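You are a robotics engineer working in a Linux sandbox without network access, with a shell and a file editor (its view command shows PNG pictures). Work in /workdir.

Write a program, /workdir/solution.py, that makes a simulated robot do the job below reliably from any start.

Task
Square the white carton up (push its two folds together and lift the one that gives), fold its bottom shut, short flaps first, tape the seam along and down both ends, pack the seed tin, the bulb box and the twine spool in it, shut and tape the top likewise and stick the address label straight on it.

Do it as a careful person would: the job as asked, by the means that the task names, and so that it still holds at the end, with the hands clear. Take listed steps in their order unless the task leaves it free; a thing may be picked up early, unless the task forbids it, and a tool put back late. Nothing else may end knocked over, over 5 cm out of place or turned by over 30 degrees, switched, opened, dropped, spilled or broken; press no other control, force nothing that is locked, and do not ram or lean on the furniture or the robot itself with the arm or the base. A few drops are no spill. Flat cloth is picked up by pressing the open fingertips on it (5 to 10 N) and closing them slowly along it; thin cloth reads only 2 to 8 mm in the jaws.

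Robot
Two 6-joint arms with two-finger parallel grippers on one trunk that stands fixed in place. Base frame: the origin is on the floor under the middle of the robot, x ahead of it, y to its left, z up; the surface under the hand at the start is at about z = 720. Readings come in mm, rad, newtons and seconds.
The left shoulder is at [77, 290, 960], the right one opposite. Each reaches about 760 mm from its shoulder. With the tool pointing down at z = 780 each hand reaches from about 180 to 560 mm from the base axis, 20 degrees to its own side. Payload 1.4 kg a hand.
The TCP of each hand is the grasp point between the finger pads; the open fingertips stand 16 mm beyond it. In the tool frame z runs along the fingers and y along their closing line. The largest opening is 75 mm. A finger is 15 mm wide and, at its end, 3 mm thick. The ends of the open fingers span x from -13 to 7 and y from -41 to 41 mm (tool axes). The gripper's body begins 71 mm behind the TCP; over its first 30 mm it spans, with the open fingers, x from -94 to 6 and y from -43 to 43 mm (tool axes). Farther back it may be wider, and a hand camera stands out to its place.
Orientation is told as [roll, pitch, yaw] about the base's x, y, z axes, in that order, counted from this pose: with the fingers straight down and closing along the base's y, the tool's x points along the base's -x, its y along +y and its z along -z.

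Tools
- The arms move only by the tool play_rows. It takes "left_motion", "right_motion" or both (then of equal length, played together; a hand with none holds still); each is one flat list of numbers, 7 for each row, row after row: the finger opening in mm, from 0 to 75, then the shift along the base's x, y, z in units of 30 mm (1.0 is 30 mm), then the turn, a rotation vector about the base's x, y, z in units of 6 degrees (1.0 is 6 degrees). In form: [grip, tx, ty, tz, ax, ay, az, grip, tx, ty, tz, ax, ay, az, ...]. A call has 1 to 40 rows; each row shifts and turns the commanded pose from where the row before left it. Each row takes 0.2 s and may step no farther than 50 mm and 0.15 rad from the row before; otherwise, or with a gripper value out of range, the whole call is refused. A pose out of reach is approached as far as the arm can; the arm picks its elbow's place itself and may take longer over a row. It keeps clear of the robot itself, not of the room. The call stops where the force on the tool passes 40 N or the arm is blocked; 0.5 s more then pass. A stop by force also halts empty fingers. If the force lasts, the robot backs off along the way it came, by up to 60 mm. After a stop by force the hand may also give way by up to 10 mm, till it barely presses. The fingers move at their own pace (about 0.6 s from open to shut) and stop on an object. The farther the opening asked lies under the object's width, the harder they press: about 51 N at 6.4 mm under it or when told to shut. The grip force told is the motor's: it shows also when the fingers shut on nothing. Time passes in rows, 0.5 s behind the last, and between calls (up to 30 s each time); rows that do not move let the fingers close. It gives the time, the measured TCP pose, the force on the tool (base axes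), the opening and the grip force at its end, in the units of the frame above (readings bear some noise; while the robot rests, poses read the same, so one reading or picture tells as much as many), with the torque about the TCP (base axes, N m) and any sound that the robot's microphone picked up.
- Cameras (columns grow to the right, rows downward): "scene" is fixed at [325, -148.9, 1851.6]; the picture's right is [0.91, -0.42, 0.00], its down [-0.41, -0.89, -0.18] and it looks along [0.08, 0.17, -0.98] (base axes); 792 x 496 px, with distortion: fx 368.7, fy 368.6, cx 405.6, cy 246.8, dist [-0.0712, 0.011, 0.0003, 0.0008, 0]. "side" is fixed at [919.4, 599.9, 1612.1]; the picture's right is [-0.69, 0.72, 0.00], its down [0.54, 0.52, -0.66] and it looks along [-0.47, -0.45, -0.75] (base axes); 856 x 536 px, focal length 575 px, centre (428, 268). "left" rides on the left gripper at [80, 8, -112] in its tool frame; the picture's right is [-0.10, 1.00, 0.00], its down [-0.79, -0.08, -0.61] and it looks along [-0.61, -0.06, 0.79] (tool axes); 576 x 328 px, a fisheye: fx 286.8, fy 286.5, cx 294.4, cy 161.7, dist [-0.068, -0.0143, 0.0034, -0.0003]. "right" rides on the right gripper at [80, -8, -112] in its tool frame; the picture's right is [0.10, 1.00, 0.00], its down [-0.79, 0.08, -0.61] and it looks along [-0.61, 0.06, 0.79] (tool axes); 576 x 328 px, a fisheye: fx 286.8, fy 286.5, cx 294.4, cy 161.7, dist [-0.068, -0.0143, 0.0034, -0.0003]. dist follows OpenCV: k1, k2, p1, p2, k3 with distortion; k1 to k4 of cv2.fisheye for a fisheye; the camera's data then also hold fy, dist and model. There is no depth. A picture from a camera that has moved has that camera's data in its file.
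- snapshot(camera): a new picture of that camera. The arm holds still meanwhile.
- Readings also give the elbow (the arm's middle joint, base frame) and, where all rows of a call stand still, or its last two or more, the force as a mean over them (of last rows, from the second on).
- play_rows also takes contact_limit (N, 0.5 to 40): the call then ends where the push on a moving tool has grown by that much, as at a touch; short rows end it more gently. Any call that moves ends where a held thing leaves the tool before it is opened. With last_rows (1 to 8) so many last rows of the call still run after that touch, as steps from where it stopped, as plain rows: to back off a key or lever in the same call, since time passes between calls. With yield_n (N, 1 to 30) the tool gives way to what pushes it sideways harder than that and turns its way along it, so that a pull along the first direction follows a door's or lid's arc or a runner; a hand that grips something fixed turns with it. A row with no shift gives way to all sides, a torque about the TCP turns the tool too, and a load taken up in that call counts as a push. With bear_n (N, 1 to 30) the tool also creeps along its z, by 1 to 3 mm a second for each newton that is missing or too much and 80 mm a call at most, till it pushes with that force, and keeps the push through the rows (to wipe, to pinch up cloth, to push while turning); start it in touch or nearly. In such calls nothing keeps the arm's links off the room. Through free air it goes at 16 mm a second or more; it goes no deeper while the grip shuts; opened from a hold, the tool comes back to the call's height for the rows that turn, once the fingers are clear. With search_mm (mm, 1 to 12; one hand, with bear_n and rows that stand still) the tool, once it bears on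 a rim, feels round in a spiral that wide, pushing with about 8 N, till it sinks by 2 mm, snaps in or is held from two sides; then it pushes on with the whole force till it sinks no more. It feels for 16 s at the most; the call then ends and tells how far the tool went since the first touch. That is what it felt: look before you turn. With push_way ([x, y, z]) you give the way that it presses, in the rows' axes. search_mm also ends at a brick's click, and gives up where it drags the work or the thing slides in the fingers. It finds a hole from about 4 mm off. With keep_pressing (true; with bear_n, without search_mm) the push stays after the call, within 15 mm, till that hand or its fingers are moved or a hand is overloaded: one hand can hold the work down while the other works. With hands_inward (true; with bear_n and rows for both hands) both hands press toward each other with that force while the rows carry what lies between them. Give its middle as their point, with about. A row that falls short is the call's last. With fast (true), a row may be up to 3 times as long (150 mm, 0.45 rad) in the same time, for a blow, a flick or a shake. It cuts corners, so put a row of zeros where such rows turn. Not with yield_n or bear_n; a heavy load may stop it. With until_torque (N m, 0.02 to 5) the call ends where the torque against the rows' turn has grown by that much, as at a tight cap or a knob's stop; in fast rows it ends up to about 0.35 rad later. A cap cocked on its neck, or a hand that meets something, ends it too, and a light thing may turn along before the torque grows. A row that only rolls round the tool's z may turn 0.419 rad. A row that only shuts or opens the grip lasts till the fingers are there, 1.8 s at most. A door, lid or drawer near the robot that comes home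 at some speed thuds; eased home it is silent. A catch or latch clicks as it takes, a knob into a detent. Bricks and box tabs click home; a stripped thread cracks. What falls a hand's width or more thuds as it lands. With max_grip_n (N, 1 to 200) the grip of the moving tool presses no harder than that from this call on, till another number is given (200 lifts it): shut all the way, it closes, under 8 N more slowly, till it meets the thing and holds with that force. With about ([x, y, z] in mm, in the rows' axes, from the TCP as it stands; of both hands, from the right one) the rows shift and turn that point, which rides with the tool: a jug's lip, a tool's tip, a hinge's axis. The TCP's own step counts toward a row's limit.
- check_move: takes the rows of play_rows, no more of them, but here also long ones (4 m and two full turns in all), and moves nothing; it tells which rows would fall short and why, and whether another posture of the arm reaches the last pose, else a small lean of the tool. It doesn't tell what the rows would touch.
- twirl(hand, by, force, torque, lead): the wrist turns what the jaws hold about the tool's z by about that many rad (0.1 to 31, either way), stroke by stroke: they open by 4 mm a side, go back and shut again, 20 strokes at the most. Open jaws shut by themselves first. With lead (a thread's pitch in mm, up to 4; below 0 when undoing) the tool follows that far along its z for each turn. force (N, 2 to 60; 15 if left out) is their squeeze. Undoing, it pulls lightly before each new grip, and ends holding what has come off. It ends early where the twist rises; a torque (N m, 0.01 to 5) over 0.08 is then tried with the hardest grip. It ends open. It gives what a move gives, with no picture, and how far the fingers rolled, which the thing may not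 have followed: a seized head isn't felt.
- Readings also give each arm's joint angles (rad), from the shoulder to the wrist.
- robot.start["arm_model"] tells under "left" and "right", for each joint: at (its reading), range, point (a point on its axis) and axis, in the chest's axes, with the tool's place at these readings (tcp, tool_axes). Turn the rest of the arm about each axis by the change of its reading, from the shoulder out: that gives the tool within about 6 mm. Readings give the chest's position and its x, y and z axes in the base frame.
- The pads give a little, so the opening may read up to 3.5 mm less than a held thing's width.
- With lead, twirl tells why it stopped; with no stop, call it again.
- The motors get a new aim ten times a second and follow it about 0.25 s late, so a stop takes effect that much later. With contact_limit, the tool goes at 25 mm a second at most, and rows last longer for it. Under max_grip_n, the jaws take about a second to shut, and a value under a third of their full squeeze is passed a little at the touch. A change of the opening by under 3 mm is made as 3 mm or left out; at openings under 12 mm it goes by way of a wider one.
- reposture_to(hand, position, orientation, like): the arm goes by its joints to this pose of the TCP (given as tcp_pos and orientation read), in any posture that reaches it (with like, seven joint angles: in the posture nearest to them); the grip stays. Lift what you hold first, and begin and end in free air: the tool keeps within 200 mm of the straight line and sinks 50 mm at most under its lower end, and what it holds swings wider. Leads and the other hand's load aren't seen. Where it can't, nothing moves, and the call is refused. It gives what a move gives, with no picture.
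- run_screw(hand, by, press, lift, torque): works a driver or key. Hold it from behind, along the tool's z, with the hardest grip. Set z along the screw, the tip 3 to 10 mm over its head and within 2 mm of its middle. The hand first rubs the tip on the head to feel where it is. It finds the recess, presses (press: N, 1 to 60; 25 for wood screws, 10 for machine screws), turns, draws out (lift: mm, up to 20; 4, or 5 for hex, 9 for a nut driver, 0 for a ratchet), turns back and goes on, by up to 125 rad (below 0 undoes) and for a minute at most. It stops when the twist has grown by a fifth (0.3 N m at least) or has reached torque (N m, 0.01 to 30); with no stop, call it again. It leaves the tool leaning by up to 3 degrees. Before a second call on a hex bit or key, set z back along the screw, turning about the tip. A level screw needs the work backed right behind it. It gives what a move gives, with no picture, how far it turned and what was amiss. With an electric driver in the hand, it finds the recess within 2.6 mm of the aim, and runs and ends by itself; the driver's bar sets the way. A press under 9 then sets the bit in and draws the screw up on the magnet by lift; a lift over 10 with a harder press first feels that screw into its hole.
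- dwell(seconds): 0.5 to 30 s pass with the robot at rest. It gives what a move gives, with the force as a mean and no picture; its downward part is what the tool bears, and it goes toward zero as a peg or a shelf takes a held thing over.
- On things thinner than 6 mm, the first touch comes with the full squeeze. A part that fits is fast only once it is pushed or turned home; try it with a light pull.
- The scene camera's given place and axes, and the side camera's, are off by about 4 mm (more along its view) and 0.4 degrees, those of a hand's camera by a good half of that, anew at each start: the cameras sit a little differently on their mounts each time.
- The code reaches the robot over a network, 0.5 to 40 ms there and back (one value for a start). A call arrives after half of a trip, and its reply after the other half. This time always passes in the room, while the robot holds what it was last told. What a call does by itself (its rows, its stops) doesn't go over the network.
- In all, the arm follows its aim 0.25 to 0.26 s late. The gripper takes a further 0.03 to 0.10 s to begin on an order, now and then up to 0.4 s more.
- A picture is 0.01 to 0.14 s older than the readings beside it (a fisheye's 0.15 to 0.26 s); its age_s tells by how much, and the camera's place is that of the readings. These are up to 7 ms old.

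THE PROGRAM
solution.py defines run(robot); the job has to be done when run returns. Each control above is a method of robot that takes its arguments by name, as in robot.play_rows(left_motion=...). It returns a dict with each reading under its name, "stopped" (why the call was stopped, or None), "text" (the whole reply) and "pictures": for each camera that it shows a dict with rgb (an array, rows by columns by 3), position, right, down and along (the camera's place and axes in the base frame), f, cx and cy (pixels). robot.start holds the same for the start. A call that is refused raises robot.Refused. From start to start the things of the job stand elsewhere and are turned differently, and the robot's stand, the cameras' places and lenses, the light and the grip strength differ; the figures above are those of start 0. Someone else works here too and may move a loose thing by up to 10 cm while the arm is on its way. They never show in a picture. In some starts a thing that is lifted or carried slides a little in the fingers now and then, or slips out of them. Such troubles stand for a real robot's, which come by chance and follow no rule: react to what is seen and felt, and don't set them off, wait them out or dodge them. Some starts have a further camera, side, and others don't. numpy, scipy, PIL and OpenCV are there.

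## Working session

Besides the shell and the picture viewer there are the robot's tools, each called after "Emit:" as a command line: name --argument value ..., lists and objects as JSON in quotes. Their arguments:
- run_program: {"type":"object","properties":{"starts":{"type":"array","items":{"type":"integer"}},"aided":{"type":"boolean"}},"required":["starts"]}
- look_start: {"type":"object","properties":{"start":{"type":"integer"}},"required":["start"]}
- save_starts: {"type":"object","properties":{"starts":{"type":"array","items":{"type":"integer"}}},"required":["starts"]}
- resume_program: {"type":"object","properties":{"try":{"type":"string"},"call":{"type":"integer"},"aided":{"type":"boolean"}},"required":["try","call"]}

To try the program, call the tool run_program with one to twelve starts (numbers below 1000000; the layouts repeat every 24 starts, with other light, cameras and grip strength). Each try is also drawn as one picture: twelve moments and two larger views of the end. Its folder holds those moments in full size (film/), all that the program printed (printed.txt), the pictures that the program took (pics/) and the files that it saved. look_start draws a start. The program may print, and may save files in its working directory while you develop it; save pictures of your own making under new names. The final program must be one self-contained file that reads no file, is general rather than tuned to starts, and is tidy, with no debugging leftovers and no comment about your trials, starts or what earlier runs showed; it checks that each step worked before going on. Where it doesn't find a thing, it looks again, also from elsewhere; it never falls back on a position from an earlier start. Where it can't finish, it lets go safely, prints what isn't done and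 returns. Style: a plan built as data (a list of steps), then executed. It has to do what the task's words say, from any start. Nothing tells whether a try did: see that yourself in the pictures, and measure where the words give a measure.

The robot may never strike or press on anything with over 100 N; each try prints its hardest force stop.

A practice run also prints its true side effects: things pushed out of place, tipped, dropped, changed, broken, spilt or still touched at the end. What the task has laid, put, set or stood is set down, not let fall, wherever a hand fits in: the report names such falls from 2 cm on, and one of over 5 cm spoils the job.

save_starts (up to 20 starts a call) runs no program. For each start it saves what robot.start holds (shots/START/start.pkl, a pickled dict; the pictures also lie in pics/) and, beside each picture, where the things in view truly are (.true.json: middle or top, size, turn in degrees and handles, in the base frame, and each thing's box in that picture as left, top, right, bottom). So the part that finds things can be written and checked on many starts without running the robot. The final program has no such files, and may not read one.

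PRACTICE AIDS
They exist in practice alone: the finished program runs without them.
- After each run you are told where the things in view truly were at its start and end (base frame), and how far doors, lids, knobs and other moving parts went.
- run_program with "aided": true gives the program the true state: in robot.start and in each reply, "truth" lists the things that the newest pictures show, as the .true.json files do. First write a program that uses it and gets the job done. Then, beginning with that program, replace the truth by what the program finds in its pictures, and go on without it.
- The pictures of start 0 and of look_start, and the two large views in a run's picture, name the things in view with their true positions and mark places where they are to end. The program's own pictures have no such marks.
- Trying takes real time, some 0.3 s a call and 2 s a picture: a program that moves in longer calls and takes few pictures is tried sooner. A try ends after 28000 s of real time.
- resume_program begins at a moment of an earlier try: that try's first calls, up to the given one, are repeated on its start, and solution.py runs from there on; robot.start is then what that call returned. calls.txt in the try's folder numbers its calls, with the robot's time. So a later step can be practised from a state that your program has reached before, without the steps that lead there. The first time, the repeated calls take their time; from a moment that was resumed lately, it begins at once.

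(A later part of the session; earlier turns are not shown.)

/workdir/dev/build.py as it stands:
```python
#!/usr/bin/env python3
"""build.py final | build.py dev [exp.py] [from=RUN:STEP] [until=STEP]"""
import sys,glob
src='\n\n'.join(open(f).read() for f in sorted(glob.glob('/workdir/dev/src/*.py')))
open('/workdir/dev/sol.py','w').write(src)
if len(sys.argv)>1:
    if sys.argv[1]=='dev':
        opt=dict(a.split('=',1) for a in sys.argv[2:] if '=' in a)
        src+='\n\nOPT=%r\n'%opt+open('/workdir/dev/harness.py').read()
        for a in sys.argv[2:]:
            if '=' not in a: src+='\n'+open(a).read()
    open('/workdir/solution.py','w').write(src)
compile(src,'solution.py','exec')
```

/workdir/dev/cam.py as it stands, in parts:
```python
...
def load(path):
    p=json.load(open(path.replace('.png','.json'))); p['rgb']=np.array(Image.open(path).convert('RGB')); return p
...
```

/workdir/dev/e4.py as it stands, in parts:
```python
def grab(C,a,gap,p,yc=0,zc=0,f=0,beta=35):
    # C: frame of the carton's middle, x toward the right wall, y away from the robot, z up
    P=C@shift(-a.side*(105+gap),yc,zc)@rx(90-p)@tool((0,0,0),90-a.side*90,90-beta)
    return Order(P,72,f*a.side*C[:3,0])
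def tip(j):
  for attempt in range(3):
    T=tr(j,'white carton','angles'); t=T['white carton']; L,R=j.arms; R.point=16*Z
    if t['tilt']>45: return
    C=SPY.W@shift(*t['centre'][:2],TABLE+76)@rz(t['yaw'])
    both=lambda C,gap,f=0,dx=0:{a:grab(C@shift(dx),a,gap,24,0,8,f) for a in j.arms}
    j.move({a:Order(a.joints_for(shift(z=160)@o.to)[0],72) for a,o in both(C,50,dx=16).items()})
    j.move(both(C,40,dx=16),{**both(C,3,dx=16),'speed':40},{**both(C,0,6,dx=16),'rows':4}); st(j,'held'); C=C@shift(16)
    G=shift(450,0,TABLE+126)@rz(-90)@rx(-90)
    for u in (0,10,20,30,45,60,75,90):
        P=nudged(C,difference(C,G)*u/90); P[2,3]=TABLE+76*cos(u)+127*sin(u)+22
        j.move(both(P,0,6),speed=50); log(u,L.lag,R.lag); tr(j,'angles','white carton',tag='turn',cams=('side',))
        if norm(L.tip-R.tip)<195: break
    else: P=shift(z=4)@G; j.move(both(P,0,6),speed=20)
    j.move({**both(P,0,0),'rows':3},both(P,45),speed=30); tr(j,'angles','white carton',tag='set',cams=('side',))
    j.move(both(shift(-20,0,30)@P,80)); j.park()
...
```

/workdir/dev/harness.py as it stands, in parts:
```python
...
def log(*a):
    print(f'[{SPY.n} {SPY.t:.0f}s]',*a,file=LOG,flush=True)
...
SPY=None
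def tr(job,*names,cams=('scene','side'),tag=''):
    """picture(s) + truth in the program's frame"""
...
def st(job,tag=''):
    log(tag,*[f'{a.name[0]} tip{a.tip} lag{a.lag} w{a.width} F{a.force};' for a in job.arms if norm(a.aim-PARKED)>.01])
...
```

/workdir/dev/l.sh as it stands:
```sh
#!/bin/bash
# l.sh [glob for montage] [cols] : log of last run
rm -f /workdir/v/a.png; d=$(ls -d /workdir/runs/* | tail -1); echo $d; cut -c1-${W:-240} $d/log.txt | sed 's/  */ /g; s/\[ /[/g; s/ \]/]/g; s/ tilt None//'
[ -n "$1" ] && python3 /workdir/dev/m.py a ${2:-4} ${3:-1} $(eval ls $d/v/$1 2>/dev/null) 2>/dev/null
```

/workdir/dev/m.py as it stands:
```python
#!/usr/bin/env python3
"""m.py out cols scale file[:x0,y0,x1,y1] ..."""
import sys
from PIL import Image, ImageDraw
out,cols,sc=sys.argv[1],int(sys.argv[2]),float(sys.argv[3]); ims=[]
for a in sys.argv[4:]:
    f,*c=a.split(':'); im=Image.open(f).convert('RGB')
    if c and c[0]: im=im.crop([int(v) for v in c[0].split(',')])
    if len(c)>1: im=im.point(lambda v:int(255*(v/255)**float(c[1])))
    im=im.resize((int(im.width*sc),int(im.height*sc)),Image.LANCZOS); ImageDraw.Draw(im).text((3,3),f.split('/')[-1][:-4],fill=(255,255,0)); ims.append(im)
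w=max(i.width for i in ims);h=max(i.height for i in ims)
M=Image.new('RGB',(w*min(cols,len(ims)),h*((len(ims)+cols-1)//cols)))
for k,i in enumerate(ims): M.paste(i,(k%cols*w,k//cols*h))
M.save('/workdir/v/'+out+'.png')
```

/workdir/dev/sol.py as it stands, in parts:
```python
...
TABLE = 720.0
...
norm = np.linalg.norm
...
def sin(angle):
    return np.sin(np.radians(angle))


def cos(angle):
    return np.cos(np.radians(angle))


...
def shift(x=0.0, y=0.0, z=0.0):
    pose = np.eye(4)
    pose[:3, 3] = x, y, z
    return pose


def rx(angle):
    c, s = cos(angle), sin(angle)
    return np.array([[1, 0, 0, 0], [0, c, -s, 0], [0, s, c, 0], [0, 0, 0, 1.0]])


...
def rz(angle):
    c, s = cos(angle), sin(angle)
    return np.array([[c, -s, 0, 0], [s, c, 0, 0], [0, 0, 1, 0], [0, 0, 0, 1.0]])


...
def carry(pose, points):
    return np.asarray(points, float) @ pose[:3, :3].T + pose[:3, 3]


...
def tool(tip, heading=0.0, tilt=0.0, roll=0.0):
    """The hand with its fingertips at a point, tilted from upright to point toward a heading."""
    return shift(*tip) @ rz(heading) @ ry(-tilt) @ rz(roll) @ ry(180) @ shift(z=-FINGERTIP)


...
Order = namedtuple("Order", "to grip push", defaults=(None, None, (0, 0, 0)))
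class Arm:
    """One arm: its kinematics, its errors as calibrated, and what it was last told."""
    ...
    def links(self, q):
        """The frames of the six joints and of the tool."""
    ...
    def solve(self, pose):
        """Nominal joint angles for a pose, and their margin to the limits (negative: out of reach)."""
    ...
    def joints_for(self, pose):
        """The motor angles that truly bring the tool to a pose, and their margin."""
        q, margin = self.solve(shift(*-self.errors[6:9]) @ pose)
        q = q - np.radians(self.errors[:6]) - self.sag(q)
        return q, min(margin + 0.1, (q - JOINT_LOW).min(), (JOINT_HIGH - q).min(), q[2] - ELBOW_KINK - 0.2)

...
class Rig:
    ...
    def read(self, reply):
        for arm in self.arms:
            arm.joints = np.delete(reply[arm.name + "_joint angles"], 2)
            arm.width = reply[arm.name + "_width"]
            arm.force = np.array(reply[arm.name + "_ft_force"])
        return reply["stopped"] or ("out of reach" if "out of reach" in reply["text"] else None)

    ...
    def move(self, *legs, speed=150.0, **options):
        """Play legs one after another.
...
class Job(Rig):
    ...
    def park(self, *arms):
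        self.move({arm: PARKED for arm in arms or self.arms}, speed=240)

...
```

View /workdir/v/a.png

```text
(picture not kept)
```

```bash
cd /workdir && python3 - <<'EOF'
import sys,pickle; sys.path.insert(0,'dev')
from sol import *
np.set_printoptions(precision=2,suppress=True,linewidth=200)
for n,name,k,r in pickle.load(open('runs/040_start0/calls.pkl','rb')):
    if name=='play_rows' and 97<=n<=104:
        for a in (Arm('left',1),Arm('right',-1)):
            q=np.delete(r[a.name+'_joint angles'],2); P=a.links(q)[6]
            print(n,a.name,np.degrees(q).round(),'y',P[:3,1],'tips',carry(P,[[0,36,16],[0,-36,16]]).round().tolist(),r[a.name+'_ft_force'],r[a.name+'_ft_torque'])
        if n==101: print(np.reshape(k['left_motion'],(-1,7)))
EOF
python3 dev/m.py a 3 1.3 runs/040_start0/v/00[123]*side*
```

```text
97 left [ -8.  44. 133. -59.  24. -98.] y [ 0.35 -0.01  0.94] tips [[538.0, 219.0, 860.0], [513.0, 220.0, 792.0]] [0.7, 16.0, 4.2] [0.39, 0.15, -0.15]
97 right [ 33.  52. 123. -75.  72. -77.] y [-0.32  0.05 -0.95] tips [[516.0, 19.0, 791.0], [538.0, 15.0, 860.0]] [-3.7, -15.7, 5.4] [-0.23, 0.0, 0.02]
98 left [ -8.  40. 133. -53.  24. -98.] y [ 0.39 -0.    0.92] tips [[535.0, 218.0, 870.0], [507.0, 219.0, 804.0]] [3.4, 14.7, -3.8] [0.06, -0.16, -0.03]
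98 right [ 33.  49. 124. -71.  72. -77.] y [-0.35  0.03 -0.94] tips [[511.0, 17.0, 797.0], [536.0, 14.0, 865.0]] [4.2, -12.6, -4.9] [0.02, 0.0, 0.01]
101 left [ -6.  30. 131. -35.  27. -98.] y [ 0.49 -0.01  0.87] tips [[544.0, 210.0, 901.0], [509.0, 210.0, 838.0]] [1.0, 14.1, -3.0] [0.44, -0.09, -0.33]
101 right [ 31.  37. 126. -56.  67. -73.] y [-0.48  0.02 -0.88] tips [[496.0, 10.0, 827.0], [531.0, 9.0, 890.0]] [2.8, -10.1, -2.4] [-0.35, -0.07, 0.13]
[[72.    0.22  0.02  0.15  0.02 -0.19  0.01]
 [72.   -0.17 -0.11 -0.05  0.05  1.33  0.09]
 [72.   -0.08 -0.14  0.31  0.07  0.53  0.01]
 [72.    0.2  -0.18  0.72  0.06 -0.35 -0.07]]
104 left [ -4.  23. 126. -17.  30. -96.] y [ 0.59 -0.02  0.81] tips [[544.0, 192.0, 924.0], [502.0, 194.0, 866.0]] [0.7, 13.2, -0.7] [0.48, -0.13, -0.28]
104 right [ 29.  30. 125. -38.  63. -70.] y [-0.64  0.   -0.77] tips [[480.0, -4.0, 840.0], [526.0, -4.0, 895.0]] [-2.7, -12.8, -4.1] [-0.14, -0.18, -0.03]
```

View /workdir/v/a.png

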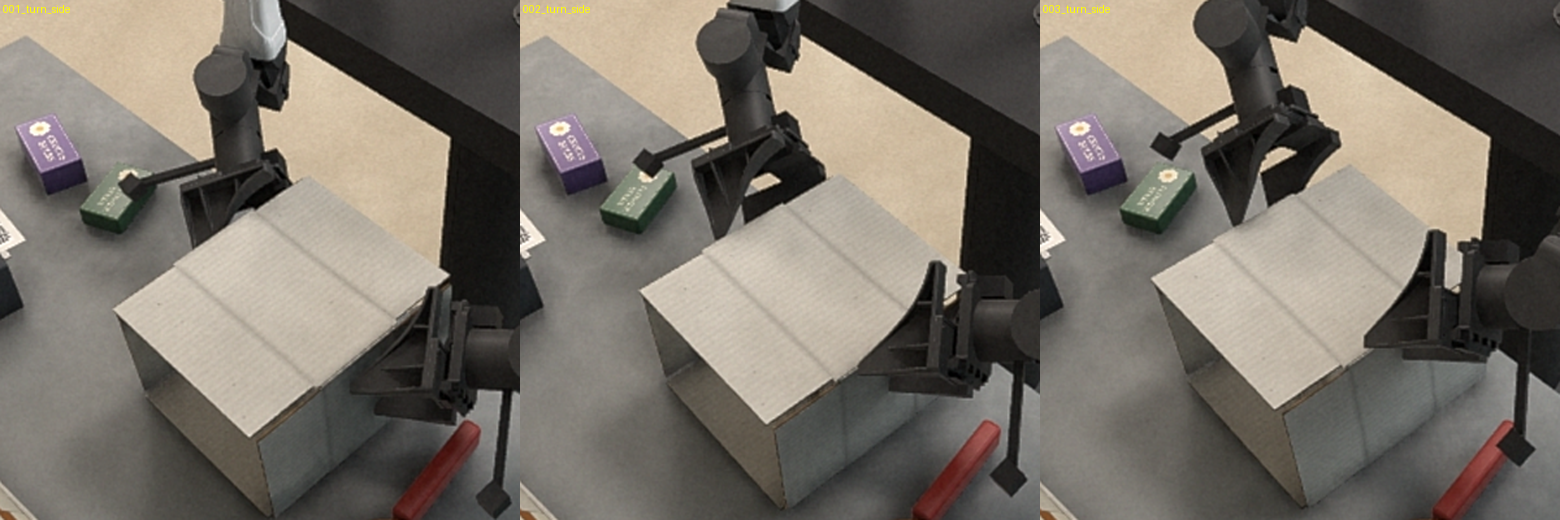

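```bash
cd /workdir && python3 - <<'EOF'
s=open('/workdir/dev/e4.py').read()
a=s.index("def tip"); b=s.index("STEPS")
s=s[:a]+'''def tip(j):
    T=tr(j,'white carton','angles'); t=T['white carton']; L,R=j.arms; R.point=16*Z
    C=SPY.W@shift(*t['centre'][:2],TABLE+76)@rz(t['yaw'])
    both=lambda C,gap,f=0,dx=0:{a:grab(C@shift(dx),a,gap,24,0,0,f) for a in j.arms}
    j.move({a:Order(a.joints_for(shift(z=160)@o.to)[0],72) for a,o in both(C,50,dx=16).items()})
    j.move(both(C,40,dx=16),{**both(C,3,dx=16),'speed':40},{**both(C,0,7,dx=16),'rows':4}); st(j,'held'); C=C@shift(16)
    for x,y,z,u in ((0,0,20,0),(0,0,50,0),(0,0,80,0),(0,0,50,0),(30,0,50,0),(30,-30,50,0),(30,-30,60,5),(30,-30,70,10),(30,-30,80,20),(30,-40,90,45),(50,-70,90,90)):
        j.move({**both(C@shift(x,y,z)@rx(-u),0,7),'rows':8},speed=40); log(x,y,z,u,L.tip,R.tip,L.lag,R.lag); tr(j,'angles','white carton',tag='turn')
        if norm(L.tip-R.tip)<195: break
'''+s[b:]
open('/workdir/dev/e4.py','w').write(s)
EOF
python3 dev/build.py dev dev/e4.py from=039_start0:5
```

```text
(no output)
```

Emit:
resume_program --try "039_start0" --call 93 --aided true

```text
start 0: the program ran to its end; ended at 192 s after 28 calls; force stops 0; side effects: gc carton right is still touched; gc carton left is still touched; gc carton left bottom is still touched; picture: runs/041_start0/film.png
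truly, at the start (base frame, mm): white carton middle [476.0, 57.0, 722.0], turned -87.0 degrees; seed tin middle [485.0, -249.0, 734.0], turned 23.0 degrees; white carton inside top [432.0, 54.0, 798.0], turned -87.0 degrees; bulb box middle [499.0, -374.0, 740.0], turned 75.0 degrees; twine spool middle [468.0, 494.0, 740.0], turned 86.0 degrees; address label middle [682.0, -255.0, 795.0], turned -96.0 degrees; white carton back bottom flap middle [395.0, -98.0, 731.0], turned to 0.0 degrees (shut 90.0, open 0.0); white carton back wall middle [484.0, -93.0, 731.0], turned to 178.0 degrees (shut 90.0, open 0.0); white carton left bottom flap middle [390.0, 82.0, 728.0], turned to 0.0 degrees (shut 90.0, open 0.0); white carton front bottom flap middle [388.0, 52.0, 722.0], turned to 0.0 degrees (shut 90.0, open 0.0); white carton back top flap middle [572.0, -89.0, 731.0], turned to 0.0 degrees (shut 90.0, open 0.0); white carton left wall middle [475.0, 87.0, 728.0], turned to 2.0 degrees (shut 90.0, open 0.0); white carton left top flap middle [560.0, 91.0, 728.0], turned to 0.0 degrees (shut 90.0, open 0.0); white carton front top flap middle [565.0, 61.0, 722.0], turned to 0.0 degrees (shut 90.0, open 0.0); label feeder middle [708.0, -258.0, 757.0], turned -96.0 degrees; red tape gun middle [597.0, 334.0, 749.0], turned 7.0 degrees
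truly, at the end (base frame, mm): white carton middle [491.0, 81.0, 769.0], turned -98.0 degrees; seed tin middle [485.0, -249.0, 734.0], turned 23.0 degrees; bulb box middle [499.0, -374.0, 740.0], turned 75.0 degrees; twine spool middle [468.0, 494.0, 740.0], turned 86.0 degrees; address label middle [682.0, -255.0, 795.0], turned -96.0 degrees; white carton left wall middle [505.0, 179.0, 892.0], turned to 119.9 degrees (shut 90.0, open 0.0); white carton right wall middle [478.0, -10.0, 798.0], turned to 119.9 degrees (shut 90.0, open 0.0); white carton left bottom flap middle [421.0, 189.0, 892.0], turned to 3.1 degrees (shut 90.0, open 0.0); white carton left top flap middle [589.0, 167.0, 892.0], turned to 0.0 degrees (shut 90.0, open 0.0); white carton right top flap middle [562.0, -22.0, 798.0], turned to 0.0 degrees (shut 90.0, open 0.0); white carton right bottom flap middle [394.0, 2.0, 798.0], turned to 0.5 degrees (shut 90.0, open 0.0); white carton back wall middle [492.0, 88.0, 922.0], turned to 60.1 degrees (shut 90.0, open 0.0); white carton back bottom flap middle [404.0, 101.0, 922.0], turned to 0.1 degrees (shut 90.0, open 0.0); white carton back top flap middle [580.0, 75.0, 922.0], turned to 0.0 degrees (shut 90.0, open 0.0); white carton front top flap middle [579.0, 68.0, 770.0], turned to 1.3 degrees (shut 90.0, open 0.0); white carton front bottom flap middle [403.0, 93.0, 769.0], turned to 0.2 degrees (shut 90.0, open 0.0)
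truly, parts that move: white carton back bottom flap turns from 90 (shut) to 0 (open) degrees: 0 at the start, 0 to 0.1 on the way, 0.1 at the end; white carton back wall turns from 90 (shut) to 0 (open) degrees: 178 at the start, 60.1 to 178 on the way, 60.1 at the end; white carton left bottom flap turns from 90 (shut) to 0 (open) degrees: 0 at the start, 0 to 3.1 on the way, 3.1 at the end; white carton front bottom flap turns from 90 (shut) to 0 (open) degrees: 0 at the start, 0 to 0.2 on the way, 0.2 at the end; white carton back top flap turns from 90 (shut) to 0 (open) degrees: 0 at the start, 0 to 0 on the way, 0 at the end; white carton left wall turns from 90 (shut) to 0 (open) degrees: 2 at the start, 2 to 119.9 on the way, 119.9 at the end; white carton left top flap turns from 90 (shut) to 0 (open) degrees: 0 at the start, 0 to 0 on the way, 0 at the end; white carton front top flap turns from 90 (shut) to 0 (open) degrees: 0 at the start, 0 to 2 on the way, 1.3 at the end
```

```bash
cd /workdir && dev/l.sh '*side*' 6 .6 | head -50
```

```text
/workdir/runs/041_start0
[93 160s] == step 5 tip
[95 160s] #0 | white carton [535.2 136.8 722.] yaw -93.0 tilt 0 [720.0, 723.0]
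[97 173s] held l tip[544.6 231.7 805.2] lag[-5. -6.1 -9.4] w72.4 F[0.4 9.9 5.]; r tip[535.3 13.5 802.3] lag[-6.3 2.5 -6.4] w69.8 F[-2.9 -8.8 5.1];
[98 175s] 0 0 20 0 [536.8 228.7 809.8] [529.6 10.1 806.9] [2.8 -3.1 6.] [-0.7 5.9 9.]
[100 175s] #1 turn bw=90.6 lw=89.4 rw=89.4 | white carton [526.2 119.8 725.] yaw -92.0 tilt 2 [721.0, 728.0]
[101 177s] 0 0 50 0 [537.4 229. 840.2] [530.3 10.1 833.9] [2.2 -3.4 5.7] [-1.3 5.9 12.]
[103 177s] #2 turn bw=89.6 lw=90.4 rw=90.4 | white carton [525.2 119.8 753.] yaw -92.0 tilt 3 [747.0, 758.0]
[104 180s] 0 0 80 0 [536.8 228.9 868.4] [530.6 10.2 866.1] [2.8 -3.3 7.4] [-1.6 5.7 9.7]
[106 180s] #3 turn bw=90.5 ft=1 lw=89.5 rw=89.5 | white carton [525.2 119.8 782.] yaw -91.0 tilt 3 [778.0, 787.0]
[107 182s] 0 0 50 0 [537.5 229. 843.9] [530.3 10.3 838.6] [2.2 -3.4 2.] [-1.4 5.6 7.2]
[109 182s] #4 turn bw=89.7 lw=90.3 rw=90.3 | white carton [526.2 119.8 758.] yaw -92.0 tilt 2 [753.0, 764.0]
[110 185s] 30 0 50 0 [537.5 202.1 843.3] [525.4 -14.1 835.7] [0.6 -6.5 2.6] [2.1 0.1 10.2]
[112 185s] #5 turn bw=88.1 ft=1 lw=91.9 rw=91.9 | white carton [524.3 93.8 756.] yaw -93.0 tilt 3 [749.0, 763.0]
[113 187s] 30 -30 50 0 [506.7 198.4 837.5] [497.6 -19.1 832.9] [1.5 -1.3 8.3] [-0.1 6.5 13.]
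[115 187s] #6 turn bw=90.1 ft=1 lw=89.9 rw=89.9 | white carton [493.3 90.7 751.] yaw -92.0 tilt 3 [746.0, 756.0]
[116 190s] 30 -30 60 5 [510.5 200.5 853.] [495.3 -12.7 846.6] [-2.3 -3.4 2.8] [2.2 0.2 9.3]
[118 190s] #7 turn bw=79.5 ft=2 lw=100.5 rw=100.5 | white carton [488.3 93.7 750.] yaw -94.0 tilt 12 [725.0, 775.0]
[119 192s] 30 -30 70 10 [505.3 191.5 867.2] [491.2 -0.1 867.5] [2.8 5.7 -1.3] [6.3 -12.4 -1.6]
[121 192s] #8 turn bw=60.1 ft=1.3 lb=3.1 lw=119.9 rw=119.9 | white carton [495.3 88.7 769.] yaw -98.0 tilt 27 [720.0, 817.0]
[121 192s] == end 6
```

```bash
cd /workdir && python3 - <<'EOF'
import sys,pickle; sys.path.insert(0,'dev')
from sol import *
np.set_printoptions(precision=2,suppress=True,linewidth=200)
for n,name,k,r in pickle.load(open('runs/041_start0/calls.pkl','rb')):
    if name=='play_rows':
        o=[]
        for a in (Arm('left',1),Arm('right',-1)):
            q=np.delete(r[a.name+'_joint angles'],2); P=a.links(q)[6]
            o+=[P[:3,1],r[a.name+'_ft_force'],r[a.name+'_ft_torque'],r[a.name+'_width'],r[a.name+'_grip_force']]
        print(n,*o)
EOF
python3 dev/m.py a 4 1 runs/041_start0/v/00[678]*side* runs/041_start0/v/007*scene*
```

```text
96 [ 0.38 -0.01  0.93] [0.2, 1.9, 3.1] [-0.01, 0.16, 0.08] 72.4 0.1 [-0.34  0.03 -0.94] [0.2, -0.7, 2.7] [-0.02, 0.15, -0.04] 69.8 0.1
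97 [ 0.33 -0.01  0.94] [0.4, 9.9, 5.0] [0.26, 0.1, -0.1] 72.4 0.0 [-0.32  0.05 -0.95] [-2.9, -8.8, 5.1] [-0.1, 0.03, 0.01] 69.8 0.1
98 [ 0.38 -0.01  0.93] [2.7, 8.0, -5.0] [0.09, -0.24, -0.1] 72.4 0.1 [-0.35  0.03 -0.94] [3.5, -6.9, -4.9] [0.09, -0.02, 0.02] 69.8 0.1
101 [ 0.39 -0.    0.92] [3.3, 8.3, -4.3] [0.09, -0.11, -0.12] 72.4 0.0 [-0.36  0.03 -0.93] [3.7, -5.4, -4.5] [0.04, -0.15, 0.06] 69.8 0.0
104 [ 0.39 -0.    0.92] [0.1, 7.4, -4.5] [0.16, -0.2, -0.11] 72.4 0.1 [-0.36  0.03 -0.93] [3.6, -5.8, -4.3] [0.07, -0.01, 0.05] 69.8 0.1
107 [ 0.38 -0.    0.92] [-1.0, 9.3, 2.8] [0.12, 0.11, -0.08] 72.4 0.1 [-0.36  0.03 -0.93] [-2.2, -10.6, 2.8] [-0.16, 0.08, 0.09] 69.8 0.1
110 [0.38 0.01 0.92] [1.3, 9.5, 2.4] [0.06, 0.05, -0.05] 72.4 0.7 [-0.35  0.02 -0.94] [2.4, -4.5, -5.2] [0.03, 0.06, -0.13] 69.8 0.0
113 [0.39 0.   0.92] [3.3, 7.0, -5.1] [0.06, 0.06, 0.1] 72.4 0.6 [-0.37  0.03 -0.93] [4.2, -6.7, -4.8] [-0.05, 0.14, -0.01] 69.8 0.0
116 [ 0.44 -0.    0.9 ] [1.1, 6.5, -3.8] [-0.18, -0.08, 0.12] 72.4 0.1 [-0.43  0.03 -0.9 ] [-2.2, -7.7, -4.7] [0.07, -0.15, -0.17] 69.8 0.1
119 [ 0.51 -0.02  0.86] [0.8, 4.1, -2.6] [-0.15, -0.05, 0.1] 72.4 0.4 [-0.49  0.02 -0.87] [-1.7, -6.0, -3.9] [-0.16, -0.1, 0.05] 69.8 0.0
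```

View /workdir/v/a.png

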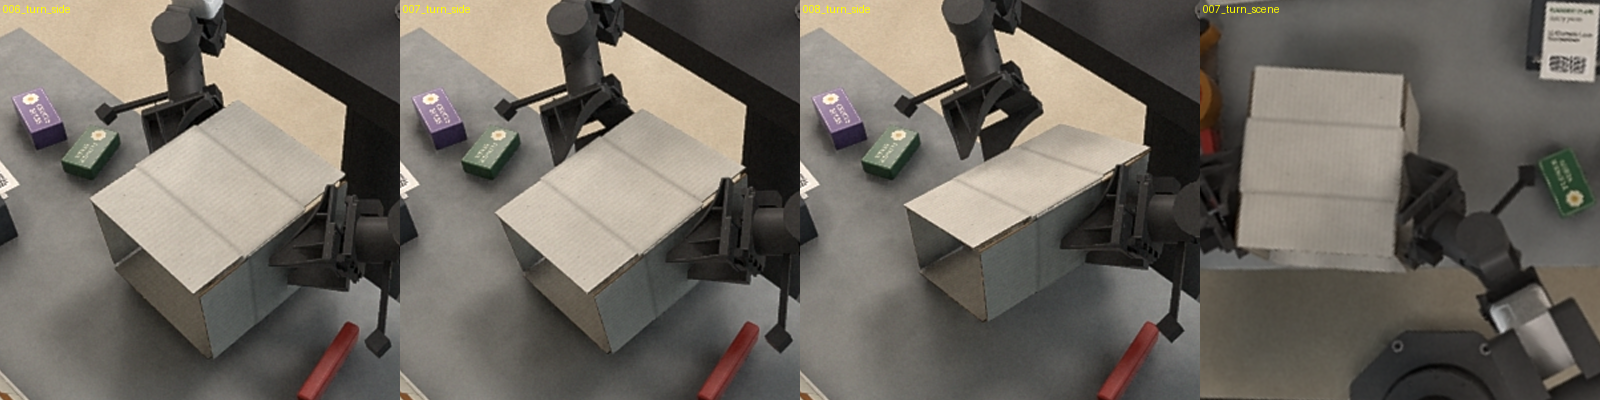

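```bash
cd /workdir && sed -i 's/return Order(P,72,/return Order(P,72*(a.side>0),/; s/@o.to)\[0\],72)/@o.to)[0],o.grip)/; s/((0,0,20,0),(0,0,50,0),(0,0,80,0),(0,0,50,0),(30,0,50,0),(30,-30,50,0),/((0,0,50,0),/; s/(30,-40,90,45),(50,-70,90,90))/(30,-40,100,45),(50,-70,100,70),(70,-80,80,90),(70,-80,52,90))/' dev/e4.py && python3 - <<'EOF'
s=open('/workdir/dev/e4.py').read()
s=s.replace("<195: break\n","""<195: return
    P=C@shift(x,y,z)@rx(-u)
    j.move({**both(P,0,0),'rows':3},both(P,45),speed=30); j.move(both(shift(-20,0,30)@P,80)); j.park(); tr(j,'angles','white carton',tag='set')
""")
open('/workdir/dev/e4.py','w').write(s)
EOF
python3 dev/build.py dev dev/e4.py from=039_start0:5
```

```text
(no output)
```

Emit:
resume_program --try "039_start0" --call 93 --aided true

```text
start 0: the program ran to its end; ended at 183 s after 16 calls; force stops 0; side effects: gc carton right is still touched; gc carton left is still touched; gc carton right bottom is still touched; picture: runs/042_start0/film.png
truly, at the start (base frame, mm): white carton middle [476.0, 57.0, 722.0], turned -87.0 degrees; seed tin middle [485.0, -249.0, 734.0], turned 23.0 degrees; white carton inside top [432.0, 54.0, 798.0], turned -87.0 degrees; bulb box middle [499.0, -374.0, 740.0], turned 75.0 degrees; twine spool middle [468.0, 494.0, 740.0], turned 86.0 degrees; address label middle [682.0, -255.0, 795.0], turned -96.0 degrees; white carton back bottom flap middle [395.0, -98.0, 731.0], turned to 0.0 degrees (shut 90.0, open 0.0); white carton back wall middle [484.0, -93.0, 731.0], turned to 178.0 degrees (shut 90.0, open 0.0); white carton left bottom flap middle [390.0, 82.0, 728.0], turned to 0.0 degrees (shut 90.0, open 0.0); white carton front bottom flap middle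 [388.0, 52.0, 722.0], turned to 0.0 degrees (shut 90.0, open 0.0); white carton back top flap middle [572.0, -89.0, 731.0], turned to 0.0 degrees (shut 90.0, open 0.0); white carton left wall middle [475.0, 87.0, 728.0], turned to 2.0 degrees (shut 90.0, open 0.0); white carton left top flap middle [560.0, 91.0, 728.0], turned to 0.0 degrees (shut 90.0, open 0.0); white carton front top flap middle [565.0, 61.0, 722.0], turned to 0.0 degrees (shut 90.0, open 0.0); label feeder middle [708.0, -258.0, 757.0], turned -96.0 degrees; red tape gun middle [597.0, 334.0, 749.0], turned 7.0 degrees
truly, at the end (base frame, mm): white carton middle [495.0, 100.0, 782.0], turned -87.0 degrees; seed tin middle [485.0, -249.0, 734.0], turned 23.0 degrees; bulb box middle [499.0, -374.0, 740.0], turned 75.0 degrees; twine spool middle [468.0, 494.0, 740.0], turned 86.0 degrees; address label middle [682.0, -255.0, 795.0], turned -96.0 degrees; white carton right wall middle [500.0, 4.0, 919.0], turned to 47.1 degrees (shut 90.0, open 0.0); white carton right bottom flap middle [415.0, 0.0, 919.0], turned to 1.7 degrees (shut 90.0, open 0.0); white carton left wall middle [490.0, 178.0, 798.0], turned to 47.1 degrees (shut 90.0, open 0.0); white carton back wall middle [496.0, 82.0, 934.0], turned to 132.9 degrees (shut 90.0, open 0.0); white carton right top flap middle [585.0, 8.0, 919.0], turned to -0.0 degrees (shut 90.0, open 0.0); white carton left bottom flap middle [406.0, 174.0, 798.0], turned to 0.0 degrees (shut 90.0, open 0.0); white carton left top flap middle [575.0, 183.0, 798.0], turned to 0.0 degrees (shut 90.0, open 0.0); white carton back bottom flap middle [407.0, 77.0, 934.0], turned to 0.1 degrees (shut 90.0, open 0.0); white carton back top flap middle [584.0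, 87.0, 934.0], turned to 0.1 degrees (shut 90.0, open 0.0); white carton front bottom flap middle [406.0, 95.0, 783.0], turned to 1.1 degrees (shut 90.0, open 0.0); white carton front top flap middle [583.0, 105.0, 783.0], turned to 1.2 degrees (shut 90.0, open 0.0)
truly, parts that move: white carton back bottom flap turns from 90 (shut) to 0 (open) degrees: 0 at the start, 0 to 0.1 on the way, 0.1 at the end; white carton back wall turns from 90 (shut) to 0 (open) degrees: 178 at the start, 90.6 to 178 on the way, 132.9 at the end; white carton left bottom flap turns from 90 (shut) to 0 (open) degrees: 0 at the start, 0 to 0 on the way, 0 at the end; white carton front bottom flap turns from 90 (shut) to 0 (open) degrees: 0 at the start, 0 to 1.1 on the way, 1.1 at the end; white carton back top flap turns from 90 (shut) to 0 (open) degrees: 0 at the start, 0 to 0.1 on the way, 0.1 at the end; white carton left wall turns from 90 (shut) to 0 (open) degrees: 2 at the start, 2 to 89.4 on the way, 47.1 at the end; white carton left top flap turns from 90 (shut) to 0 (open) degrees: 0 at the start, 0 to 0 on the way, 0 at the end; white carton front top flap turns from 90 (shut) to 0 (open) degrees: 0 at the start, 0 to 1.2 on the way, 1.2 at the end
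```

```bash
cd /workdir && dev/l.sh '*side*' 6 .6 | head -50
```

```text
/workdir/runs/042_start0
[93 160s] == step 5 tip
[95 160s] #0 | white carton [535.2 136.8 722.] yaw -93.0 tilt 0 [720.0, 723.0]
[97 173s] held l tip[544.9 232.4 805.] lag[-5.3 -6.8 -9.1] w72.4 F[1.4 10.1 4.5]; r tip[534.3 14.6 802.4] lag[-5.3 1.3 -6.5] w0.0 F[-3.4 -9.3 5.2];
[98 175s] 0 0 50 0 [537.4 229.8 839.5] [529.9 11.7 837.4] [2.2 -4.2 6.3] [-0.9 4.2 8.5]
[100 175s] #1 turn bw=90.6 lw=89.4 rb=1.4 rw=89.4 | white carton [525.2 120.8 754.] yaw -92.0 tilt 3 [749.0, 759.0]
[101 178s] 30 -30 60 5 [507.6 204.3 847.9] [496.2 -12.9 848.1] [0.5 -7.1 8.] [1.2 0.4 7.7]
[103 178s] #2 turn bw=91 ft=0.7 lw=89 rb=1.4 rw=89 | white carton [487.3 94.7 764.] yaw -92.0 tilt 8 [754.0, 775.0]
[104 180s] 30 -30 70 10 [505.9 199.5 860.2] [504.7 -2.1 894.1] [2.2 -2.4 5.6] [-7.3 -10.4 -28.3]
[106 180s] #3 turn bw=110.8 fb=1.1 ft=1.2 lw=69.2 rb=2.3 rw=69.2 | white carton [500.3 96.7 761.] yaw -86.0 tilt 22 [720.0, 801.0]
[107 183s] 30 -30 80 20 [498.6 180.8 874.9] [489.8 10.4 894.7] [9.4 16.3 0.9] [7.7 -22.9 -18.9]
[109 183s] #4 turn bw=132.9 fb=1.1 ft=1.2 lw=47.1 rb=1.7 rw=47.1 | white carton [499.3 107.7 782.] yaw -87.0 tilt 35 [720.0, 844.0]
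[109 183s] == end 6
```

```bash
cd /workdir && python3 - <<'EOF'
s=open('/workdir/dev/e4.py').read().replace('72*(a.side>0)','72')
a=s.index("    for x,y,z,u in"); b=s.index("    P=C@shift(x,y,z)")
s=s[:a]+'''    x,y,z=0,0,90
    for u in (0,1,2,3,4,5,6,7,8,9,10,12,14,17,20,25,30,40):
        j.move({**both(C@shift(x,y,z)@rx(-u),0,7),'rows':2},speed=40); T={t['name']:t for t in SPY.snapshot(camera='side')['truth']}
        w=lambda n:carry(SPY.W,T['white carton '+n]['centre']) if 'white carton '+n in T else np.zeros(3)
        log(u,w('left wall')-L.tip,w('right wall')-R.tip,(w('back bottom flap')-w('back top flap'))[2],L.force[1],R.force[1],L.width,R.width)
        if norm(L.tip-R.tip)<205: return
'''+s[b:]
open('/workdir/dev/e4.py','w').write(s)
EOF
python3 dev/build.py dev dev/e4.py from=039_start0:5
```

```text
(no output)
```

Emit:
resume_program --try "039_start0" --call 93 --aided true

```text
start 0: the program ran to its end; ended at 181 s after 16 calls; force stops 0; side effects: gc carton right is still touched; gc carton left is still touched; gc carton left bottom is still touched; picture: runs/043_start0/film.png
truly, at the start (base frame, mm): white carton middle [476.0, 57.0, 722.0], turned -87.0 degrees; seed tin middle [485.0, -249.0, 734.0], turned 23.0 degrees; white carton inside top [432.0, 54.0, 798.0], turned -87.0 degrees; bulb box middle [499.0, -374.0, 740.0], turned 75.0 degrees; twine spool middle [468.0, 494.0, 740.0], turned 86.0 degrees; address label middle [682.0, -255.0, 795.0], turned -96.0 degrees; white carton back bottom flap middle [395.0, -98.0, 731.0], turned to 0.0 degrees (shut 90.0, open 0.0); white carton back wall middle [484.0, -93.0, 731.0], turned to 178.0 degrees (shut 90.0, open 0.0); white carton left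 bottom flap middle [390.0, 82.0, 728.0], turned to 0.0 degrees (shut 90.0, open 0.0); white carton front bottom flap middle [388.0, 52.0, 722.0], turned to 0.0 degrees (shut 90.0, open 0.0); white carton back top flap middle [572.0, -89.0, 731.0], turned to 0.0 degrees (shut 90.0, open 0.0); white carton left wall middle [475.0, 87.0, 728.0], turned to 2.0 degrees (shut 90.0, open 0.0); white carton left top flap middle [560.0, 91.0, 728.0], turned to 0.0 degrees (shut 90.0, open 0.0); white carton front top flap middle [565.0, 61.0, 722.0], turned to 0.0 degrees (shut 90.0, open 0.0); label feeder middle [708.0, -258.0, 757.0], turned -96.0 degrees; red tape gun middle [597.0, 334.0, 749.0], turned 7.0 degrees
truly, at the end (base frame, mm): white carton middle [517.0, 110.0, 761.0], turned -96.0 degrees; seed tin middle [485.0, -249.0, 734.0], turned 23.0 degrees; bulb box middle [499.0, -374.0, 740.0], turned 75.0 degrees; twine spool middle [468.0, 494.0, 740.0], turned 86.0 degrees; address label middle [682.0, -255.0, 795.0], turned -96.0 degrees; white carton left wall middle [527.0, 211.0, 877.0], turned to 114.0 degrees (shut 90.0, open 0.0); white carton right wall middle [505.0, 14.0, 799.0], turned to 114.0 degrees (shut 90.0, open 0.0); white carton left bottom flap middle [442.0, 220.0, 876.0], turned to 0.8 degrees (shut 90.0, open 0.0); white carton left top flap middle [611.0, 202.0, 878.0], turned to 0.0 degrees (shut 90.0, open 0.0); white carton right top flap middle [590.0, 4.0, 800.0], turned to 0.0 degrees (shut 90.0, open 0.0); white carton back wall middle [515.0, 115.0, 915.0], turned to 66.0 degrees (shut 90.0, open 0.0); white carton right bottom flap middle [421.0, 24.0, 798.0], turned to 0.6 degrees (shut 90.0, open 0.0); white carton back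 top flap middle [604.0, 105.0, 916.0], turned to 0.0 degrees (shut 90.0, open 0.0); white carton back bottom flap middle [427.0, 125.0, 914.0], turned to 0.1 degrees (shut 90.0, open 0.0); white carton front top flap middle [605.0, 100.0, 763.0], turned to 1.2 degrees (shut 90.0, open 0.0); white carton front bottom flap middle [428.0, 121.0, 761.0], turned to 0.2 degrees (shut 90.0, open 0.0)
truly, parts that move: white carton back bottom flap turns from 90 (shut) to 0 (open) degrees: 0 at the start, 0 to 0.1 on the way, 0.1 at the end; white carton back wall turns from 90 (shut) to 0 (open) degrees: 178 at the start, 66 to 178 on the way, 66 at the end; white carton left bottom flap turns from 90 (shut) to 0 (open) degrees: 0 at the start, 0 to 0.8 on the way, 0.8 at the end; white carton front bottom flap turns from 90 (shut) to 0 (open) degrees: 0 at the start, 0 to 0.2 on the way, 0.2 at the end; white carton back top flap turns from 90 (shut) to 0 (open) degrees: 0 at the start, 0 to 0 on the way, 0 at the end; white carton left wall turns from 90 (shut) to 0 (open) degrees: 2 at the start, 2 to 114 on the way, 114 at the end; white carton left top flap turns from 90 (shut) to 0 (open) degrees: 0 at the start, 0 to 0 on the way, 0 at the end; white carton front top flap turns from 90 (shut) to 0 (open) degrees: 0 at the start, 0 to 1.2 on the way, 1.2 at the end
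```

```bash
cd /workdir && dev/l.sh | head -50
```

```text
/workdir/runs/043_start0
[93 160s] == step 5 tip
[95 160s] #0 | white carton [535.2 136.8 722.] yaw -93.0 tilt 0 [720.0, 723.0]
[97 173s] held l tip[544.2 231.2 805.2] lag[-4.5 -5.6 -9.3] w72.4 F[0.6 9.9 4.9]; r tip[536. 13.5 802.9] lag[-7. 2.4 -7.1] w69.8 F[-2.4 -8.7 5.1];
[99 176s] 0 [-5.5 -2.3 -9.4] [-4.5 1.9 -5.9] 7.0 7.0 -6.1 72.4 69.8
[101 177s] 1 [-6.2 -2.5 -9.4] [-5. 2.7 -6.6] 10.0 7.3 -7.4 72.4 69.8
[103 178s] 2 [-5.6 -3. -9.] [-3.9 1.6 -5.6] 14.0 7.1 -7.9 72.4 69.8
[105 179s] 3 [-5.9 -2.4 -9.3] [-4.3 1.5 -6.8] 17.0 7.1 -7.1 72.4 69.8
[107 180s] 4 [-6.5 -2.5 -9.1] [-4.5 1. -7.] 20.0 6.6 -7.9 72.4 69.8
[109 181s] 5 [-7.5 -4.5 -6.8] [-12.6 -1. -76.9] -2.0 4.0 -5.9 72.4 69.8
[109 181s] == end 6
```

```bash
cd /workdir && cat > dev/t1.py <<'EOF'
import sys; sys.path.insert(0,'/workdir/dev')
from sol import *
np.set_printoptions(precision=0,suppress=True,linewidth=200)
L,R=Arm('left',1),Arm('right',-1)
for y in (0,110):
    for x,z,p in ((440,800,5),(440,800,15),(440,800,25),(440,800,35),(480,800,10),(440,880,60),(450,940,85),(450,940,95),(430,940,105)):
        out=[]
        for a in (L,R):
            q,m=a.solve(tool((x,y+a.side*105,z),0,90-p)); out+=[np.degrees(q),round(np.degrees(m))]
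        print(y,x,p,*out)
EOF
python3 dev/t1.py
```

```text
0 440 5 [  44.   53.  146. -102.  134.    5.] -14 [  44.   53.  146. -102.  134.    5.] -14
0 440 15 [ 42.  39. 147. -76. 130.  13.] 12 [ 42.  39. 147. -76. 130.  13.] 12
0 440 25 [ 40.  29. 143. -51. 126.  19.] 32 [ 40.  29. 143. -51. 126.  19.] 32
0 440 35 [ 37.  24. 136. -29. 120.  24.] 39 [ 37.  24. 136. -29. 120.  24.] 39
0 480 10 [ 38.  47. 140. -84. 127.   8.] 4 [ 38.  47. 140. -84. 127.   8.] 4
0 440 60 [ 31.  20. 103.  31. 105.  27.] 57 [ 31.  20. 103.  31. 105.  27.] 57
0 450 85 [25. 46. 45. 84. 92. 25.] 4 [25. 46. 45. 84. 92. 25.] 4
0 450 95 [ 23.  61.  19. 104.  88.  23.] -16 [ 23.  61.  19. 104.  88.  23.] -16
0 430 105 [ 23.  64.  19. 111.  84.  22.] -26 [ 23.  64.  19. 111.  84.  22.] -26
110 440 5 [  23.   58.  159. -121.  113.    2.] -33 [ 56.  54. 126. -81. 146.   7.] 7
110 440 15 [ 22.  41. 160. -95. 111.   6.] -7 [ 55.  44. 126. -55. 142.  20.] 33
110 440 25 [ 20.  26. 157. -67. 108.   9.] 18 [ 53.  38. 121. -31. 136.  29.] 42
110 440 35 [ 18.  18. 150. -41. 105.  11.] 25 [ 50.  35. 114. -12. 129.  34.] 49
110 480 10 [ 19.  47. 152. -99. 109.   3.] -11 [ 51.  51. 120. -65. 140.  12.] 23
110 440 60 [ 15.  10. 115.  25.  97.  13.] 60 [ 43.  35.  80.  42. 110.  39.] 46
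110 450 85 [11. 34. 65. 76. 91. 11.] 12 [36. 61. 19. 95. 93. 36.] -31
110 450 95 [11. 49. 42. 94. 89. 11.] -6 [ 34.  64.  19. 101.  87.  34.] -60
110 430 105 [ 10.  60.  24. 110.  87.  10.] -22 [ 34.  66.  19. 107.  82.  33.] -72
```

```bash
cd /workdir && cat > dev/e6.py <<'EOF'
def flap(j):
    T=tr(j,'white carton','angles'); t=T['white carton']; L,R=j.arms; R.point=16*Z
    B=SPY.W@shift(*t['centre'][:2],TABLE)@rz(t['yaw'])
    hl=lambda y,z:B@tool((-50,y,z),75,48)
    at=lambda a,r=58:B@shift(119,-47,70)@shift(-r*sin(a)+3*cos(a),-r*cos(a)-3*sin(a))@tool((0,0,0),np.interp(a,[0,90,130],[165,130,125]),62)
    j.move({L:Order(L.joints_for(hl(-170,150))[0],50),R:Order(R.joints_for(shift(z=130)@at(-40))[0],0)},{L:hl(-160,40),R:at(-30)},{L:hl(-100,15)},{L:Order(hl(-100,3),push=-12*Z),'rows':5}); now=-10
    for a in (20,45,70,90,110,130):
        j.move(*[{R:at(b)} for b in np.linspace(now,a,6)[1:]],speed=50); st(j); tr(j,'angles','white carton',tag=f'f{a}',cams=('side',))
        j.move(*[{R:at(b)} for b in np.linspace(a,-15,6)[1:]],speed=50); tr(j,'angles',tag=f'off',cams=('side',))
STEPS=[('x',None)]*5+[('flap',flap)]
EOF
python3 dev/build.py dev dev/e6.py from=033_start9:5
```

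```text
(no output)
```

Emit:
resume_program --try "033_start9" --call 86 --aided true

```text
start 9: the program ran to its end; ended at 182 s after 27 calls; force stops 0; side effects: none; picture: runs/044_start9/film.png
truly, at the start (base frame, mm): white carton middle [463.0, 48.0, 722.0], turned -80.0 degrees; seed tin middle [467.0, -377.0, 734.0], turned -94.0 degrees; white carton inside top [419.0, 40.0, 798.0], turned -80.0 degrees; bulb box middle [556.0, -482.0, 740.0], turned -179.0 degrees; twine spool middle [499.0, 547.0, 740.0], turned 79.0 degrees; address label middle [635.0, -251.0, 795.0], turned -99.0 degrees; red tape gun middle [598.0, 292.0, 749.0], turned 7.0 degrees
truly, at the end (base frame, mm): white carton middle [598.0, 124.0, 722.0], turned -108.0 degrees; seed tin middle [467.0, -377.0, 734.0], turned -94.0 degrees; bulb box middle [556.0, -482.0, 740.0], turned -179.0 degrees; twine spool middle [499.0, 547.0, 740.0], turned 79.0 degrees; address label middle [635.0, -251.0, 795.0], turned -99.0 degrees; white carton front bottom flap middle [514.0, 151.0, 722.0], turned to 0.0 degrees (shut 90.0, open 0.0); white carton right bottom flap middle [481.0, 35.0, 797.0], turned to 0.7 degrees (shut 90.0, open 0.0); white carton right wall middle [561.0, 8.0, 797.0], turned to 79.1 degrees (shut 90.0, open 0.0); white carton back bottom flap middle [505.0, 124.0, 873.0], turned to 0.0 degrees (shut 90.0, open 0.0); white carton left bottom flap middle [545.0, 237.0, 798.0], turned to 1.5 degrees (shut 90.0, open 0.0); white carton left wall middle [627.0, 212.0, 798.0], turned to 79.1 degrees (shut 90.0, open 0.0); white carton back wall middle [590.0, 97.0, 873.0], turned to 100.9 degrees (shut 90.0, open 0.0); white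 carton right top flap middle [642.0, -18.0, 797.0], turned to -0.0 degrees (shut 90.0, open 0.0); red tape gun middle [598.0, 295.0, 749.0], turned 4.0 degrees; white carton front top flap middle [683.0, 96.0, 722.0], turned to 0.1 degrees (shut 90.0, open 0.0); white carton back top flap middle [674.0, 70.0, 873.0], turned to 0.0 degrees (shut 90.0, open 0.0)
truly, parts that move: white carton right bottom flap turns from 90 (shut) to 0 (open) degrees: 0 at the start, 0 to 0.7 on the way, 0.7 at the end; white carton front bottom flap turns from 90 (shut) to 0 (open) degrees: -0 at the start, -0 to -0 on the way, 0 at the end; white carton left bottom flap turns from 90 (shut) to 0 (open) degrees: 1.4 at the start, 1.4 to 1.8 on the way, 1.5 at the end; white carton right wall turns from 90 (shut) to 0 (open) degrees: 70.8 at the start, 70.8 to 86.5 on the way, 79.1 at the end; white carton back bottom flap turns from 90 (shut) to 0 (open) degrees: 0 at the start, 0 to 0 on the way, 0 at the end; white carton left wall turns from 90 (shut) to 0 (open) degrees: 70.8 at the start, 70.8 to 86.5 on the way, 79.1 at the end; white carton back wall turns from 90 (shut) to 0 (open) degrees: 109.2 at the start, 93.5 to 109.2 on the way, 100.9 at the end; white carton right top flap turns from 90 (shut) to 0 (open) degrees: -0 at the start, -0 to -0 on the way, -0 at the end
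```

```bash
cd /workdir && dev/l.sh '*_f[0-9]*' 6 .6 | sed 's/l tip.*; r/r/' | head -50
```

```text
/workdir/runs/044_start9
[86 131s] == step 5 flap
[88 131s] #0 | white carton [526.9 94.2 722.] yaw -92.0 tilt 0 [720.0, 724.0]
[90 142s] r tip[418.9 -4.6 789.4] lag[1.8 0.5 0.4] w0.0 F[1.4 -0.4 2.6];
[91 142s] #1 f20 bw=109 lb=1.4 lw=71 rw=71 | white carton [562.9 97.1 722.] yaw -105.0 tilt 0 [720.0, 724.0]
[93 144s] #2 off bw=108.9 lb=1.4 lw=71.1 rw=71.1
[94 147s] r tip[435. 17.1 790.8] lag[-1.1 0.2 -0.9] w0.0 F[-2.3 -2.8 2.5];
[95 147s] #3 f45 bw=107.3 lb=1.4 lw=72.7 rw=72.7 | white carton [568.9 110.1 722.] yaw -111.0 tilt 0 [720.0, 723.0]
[97 150s] #4 off bw=107.3 lb=1.4 lw=72.7 rw=72.7
[98 154s] r tip[453.5 27. 786.4] lag[1.4 4.2 3.5] w0.0 F[-2.7 -4.3 2.4];
[99 154s] #5 f70 bw=98.1 lb=1.5 lw=81.9 rw=81.9 | white carton [569.9 112.1 722.] yaw -112.0 tilt 0 [720.0, 723.0]
[101 157s] #6 off bw=100.9 lb=1.5 lw=79.1 rw=79.1
[102 161s] r tip[475.7 29.9 788.6] lag[-1. 5.1 1.2] w0.0 F[-2.8 -3. 2.];
[103 161s] #7 f90 bw=93.5 lb=1.7 lw=86.5 rw=86.5 | white carton [575.9 116.1 722.] yaw -111.0 tilt 0 [720.0, 723.0]
[105 165s] #8 off bw=100.9 lb=1.5 lw=79.1 rw=79.1
[106 169s] r tip[493.5 29.4 788.4] lag[1.1 2.3 1.4] w0.0 F[-4.2 -3.8 1.8];
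[107 169s] #9 f110 bw=94.4 lb=1.8 lw=85.6 rb=0.6 rw=85.6 | white carton [585.9 122.1 722.] yaw -109.0 tilt 0 [720.0, 723.0]
[109 173s] #10 off bw=100.9 lb=1.5 lw=79.1 rb=0.6 rw=79.1
[110 178s] r tip[511.4 22.4 790.9] lag[0.9 -0.4 -1.1] w0.0 F[-5.1 -3. 2.5];
[111 178s] #11 f130 bw=97.2 lb=1.5 lw=82.8 rb=0.7 rw=82.8 | white carton [592. 125.1 722.] yaw -108.0 tilt 0 [720.0, 723.0]
[113 182s] #12 off bw=100.9 lb=1.5 lw=79.1 rb=0.7 rw=79.1
[113 182s] == end 6
```

```bash
cd /workdir && grep 'l tip' runs/044_start9/log.txt | head -1 | cut -c1-130; python3 dev/m.py a 2 1 runs/044_start9/v/00[17]*
```

```text
[90 142s]  l tip[422.  148.9 723.1] lag[ 6.7 -1.1 -0.1] w49.6 F[-11.6   3.   26.2]; r tip[418.9  -4.6 789.4] lag[1.8 0.5 0.4] w0.0
```

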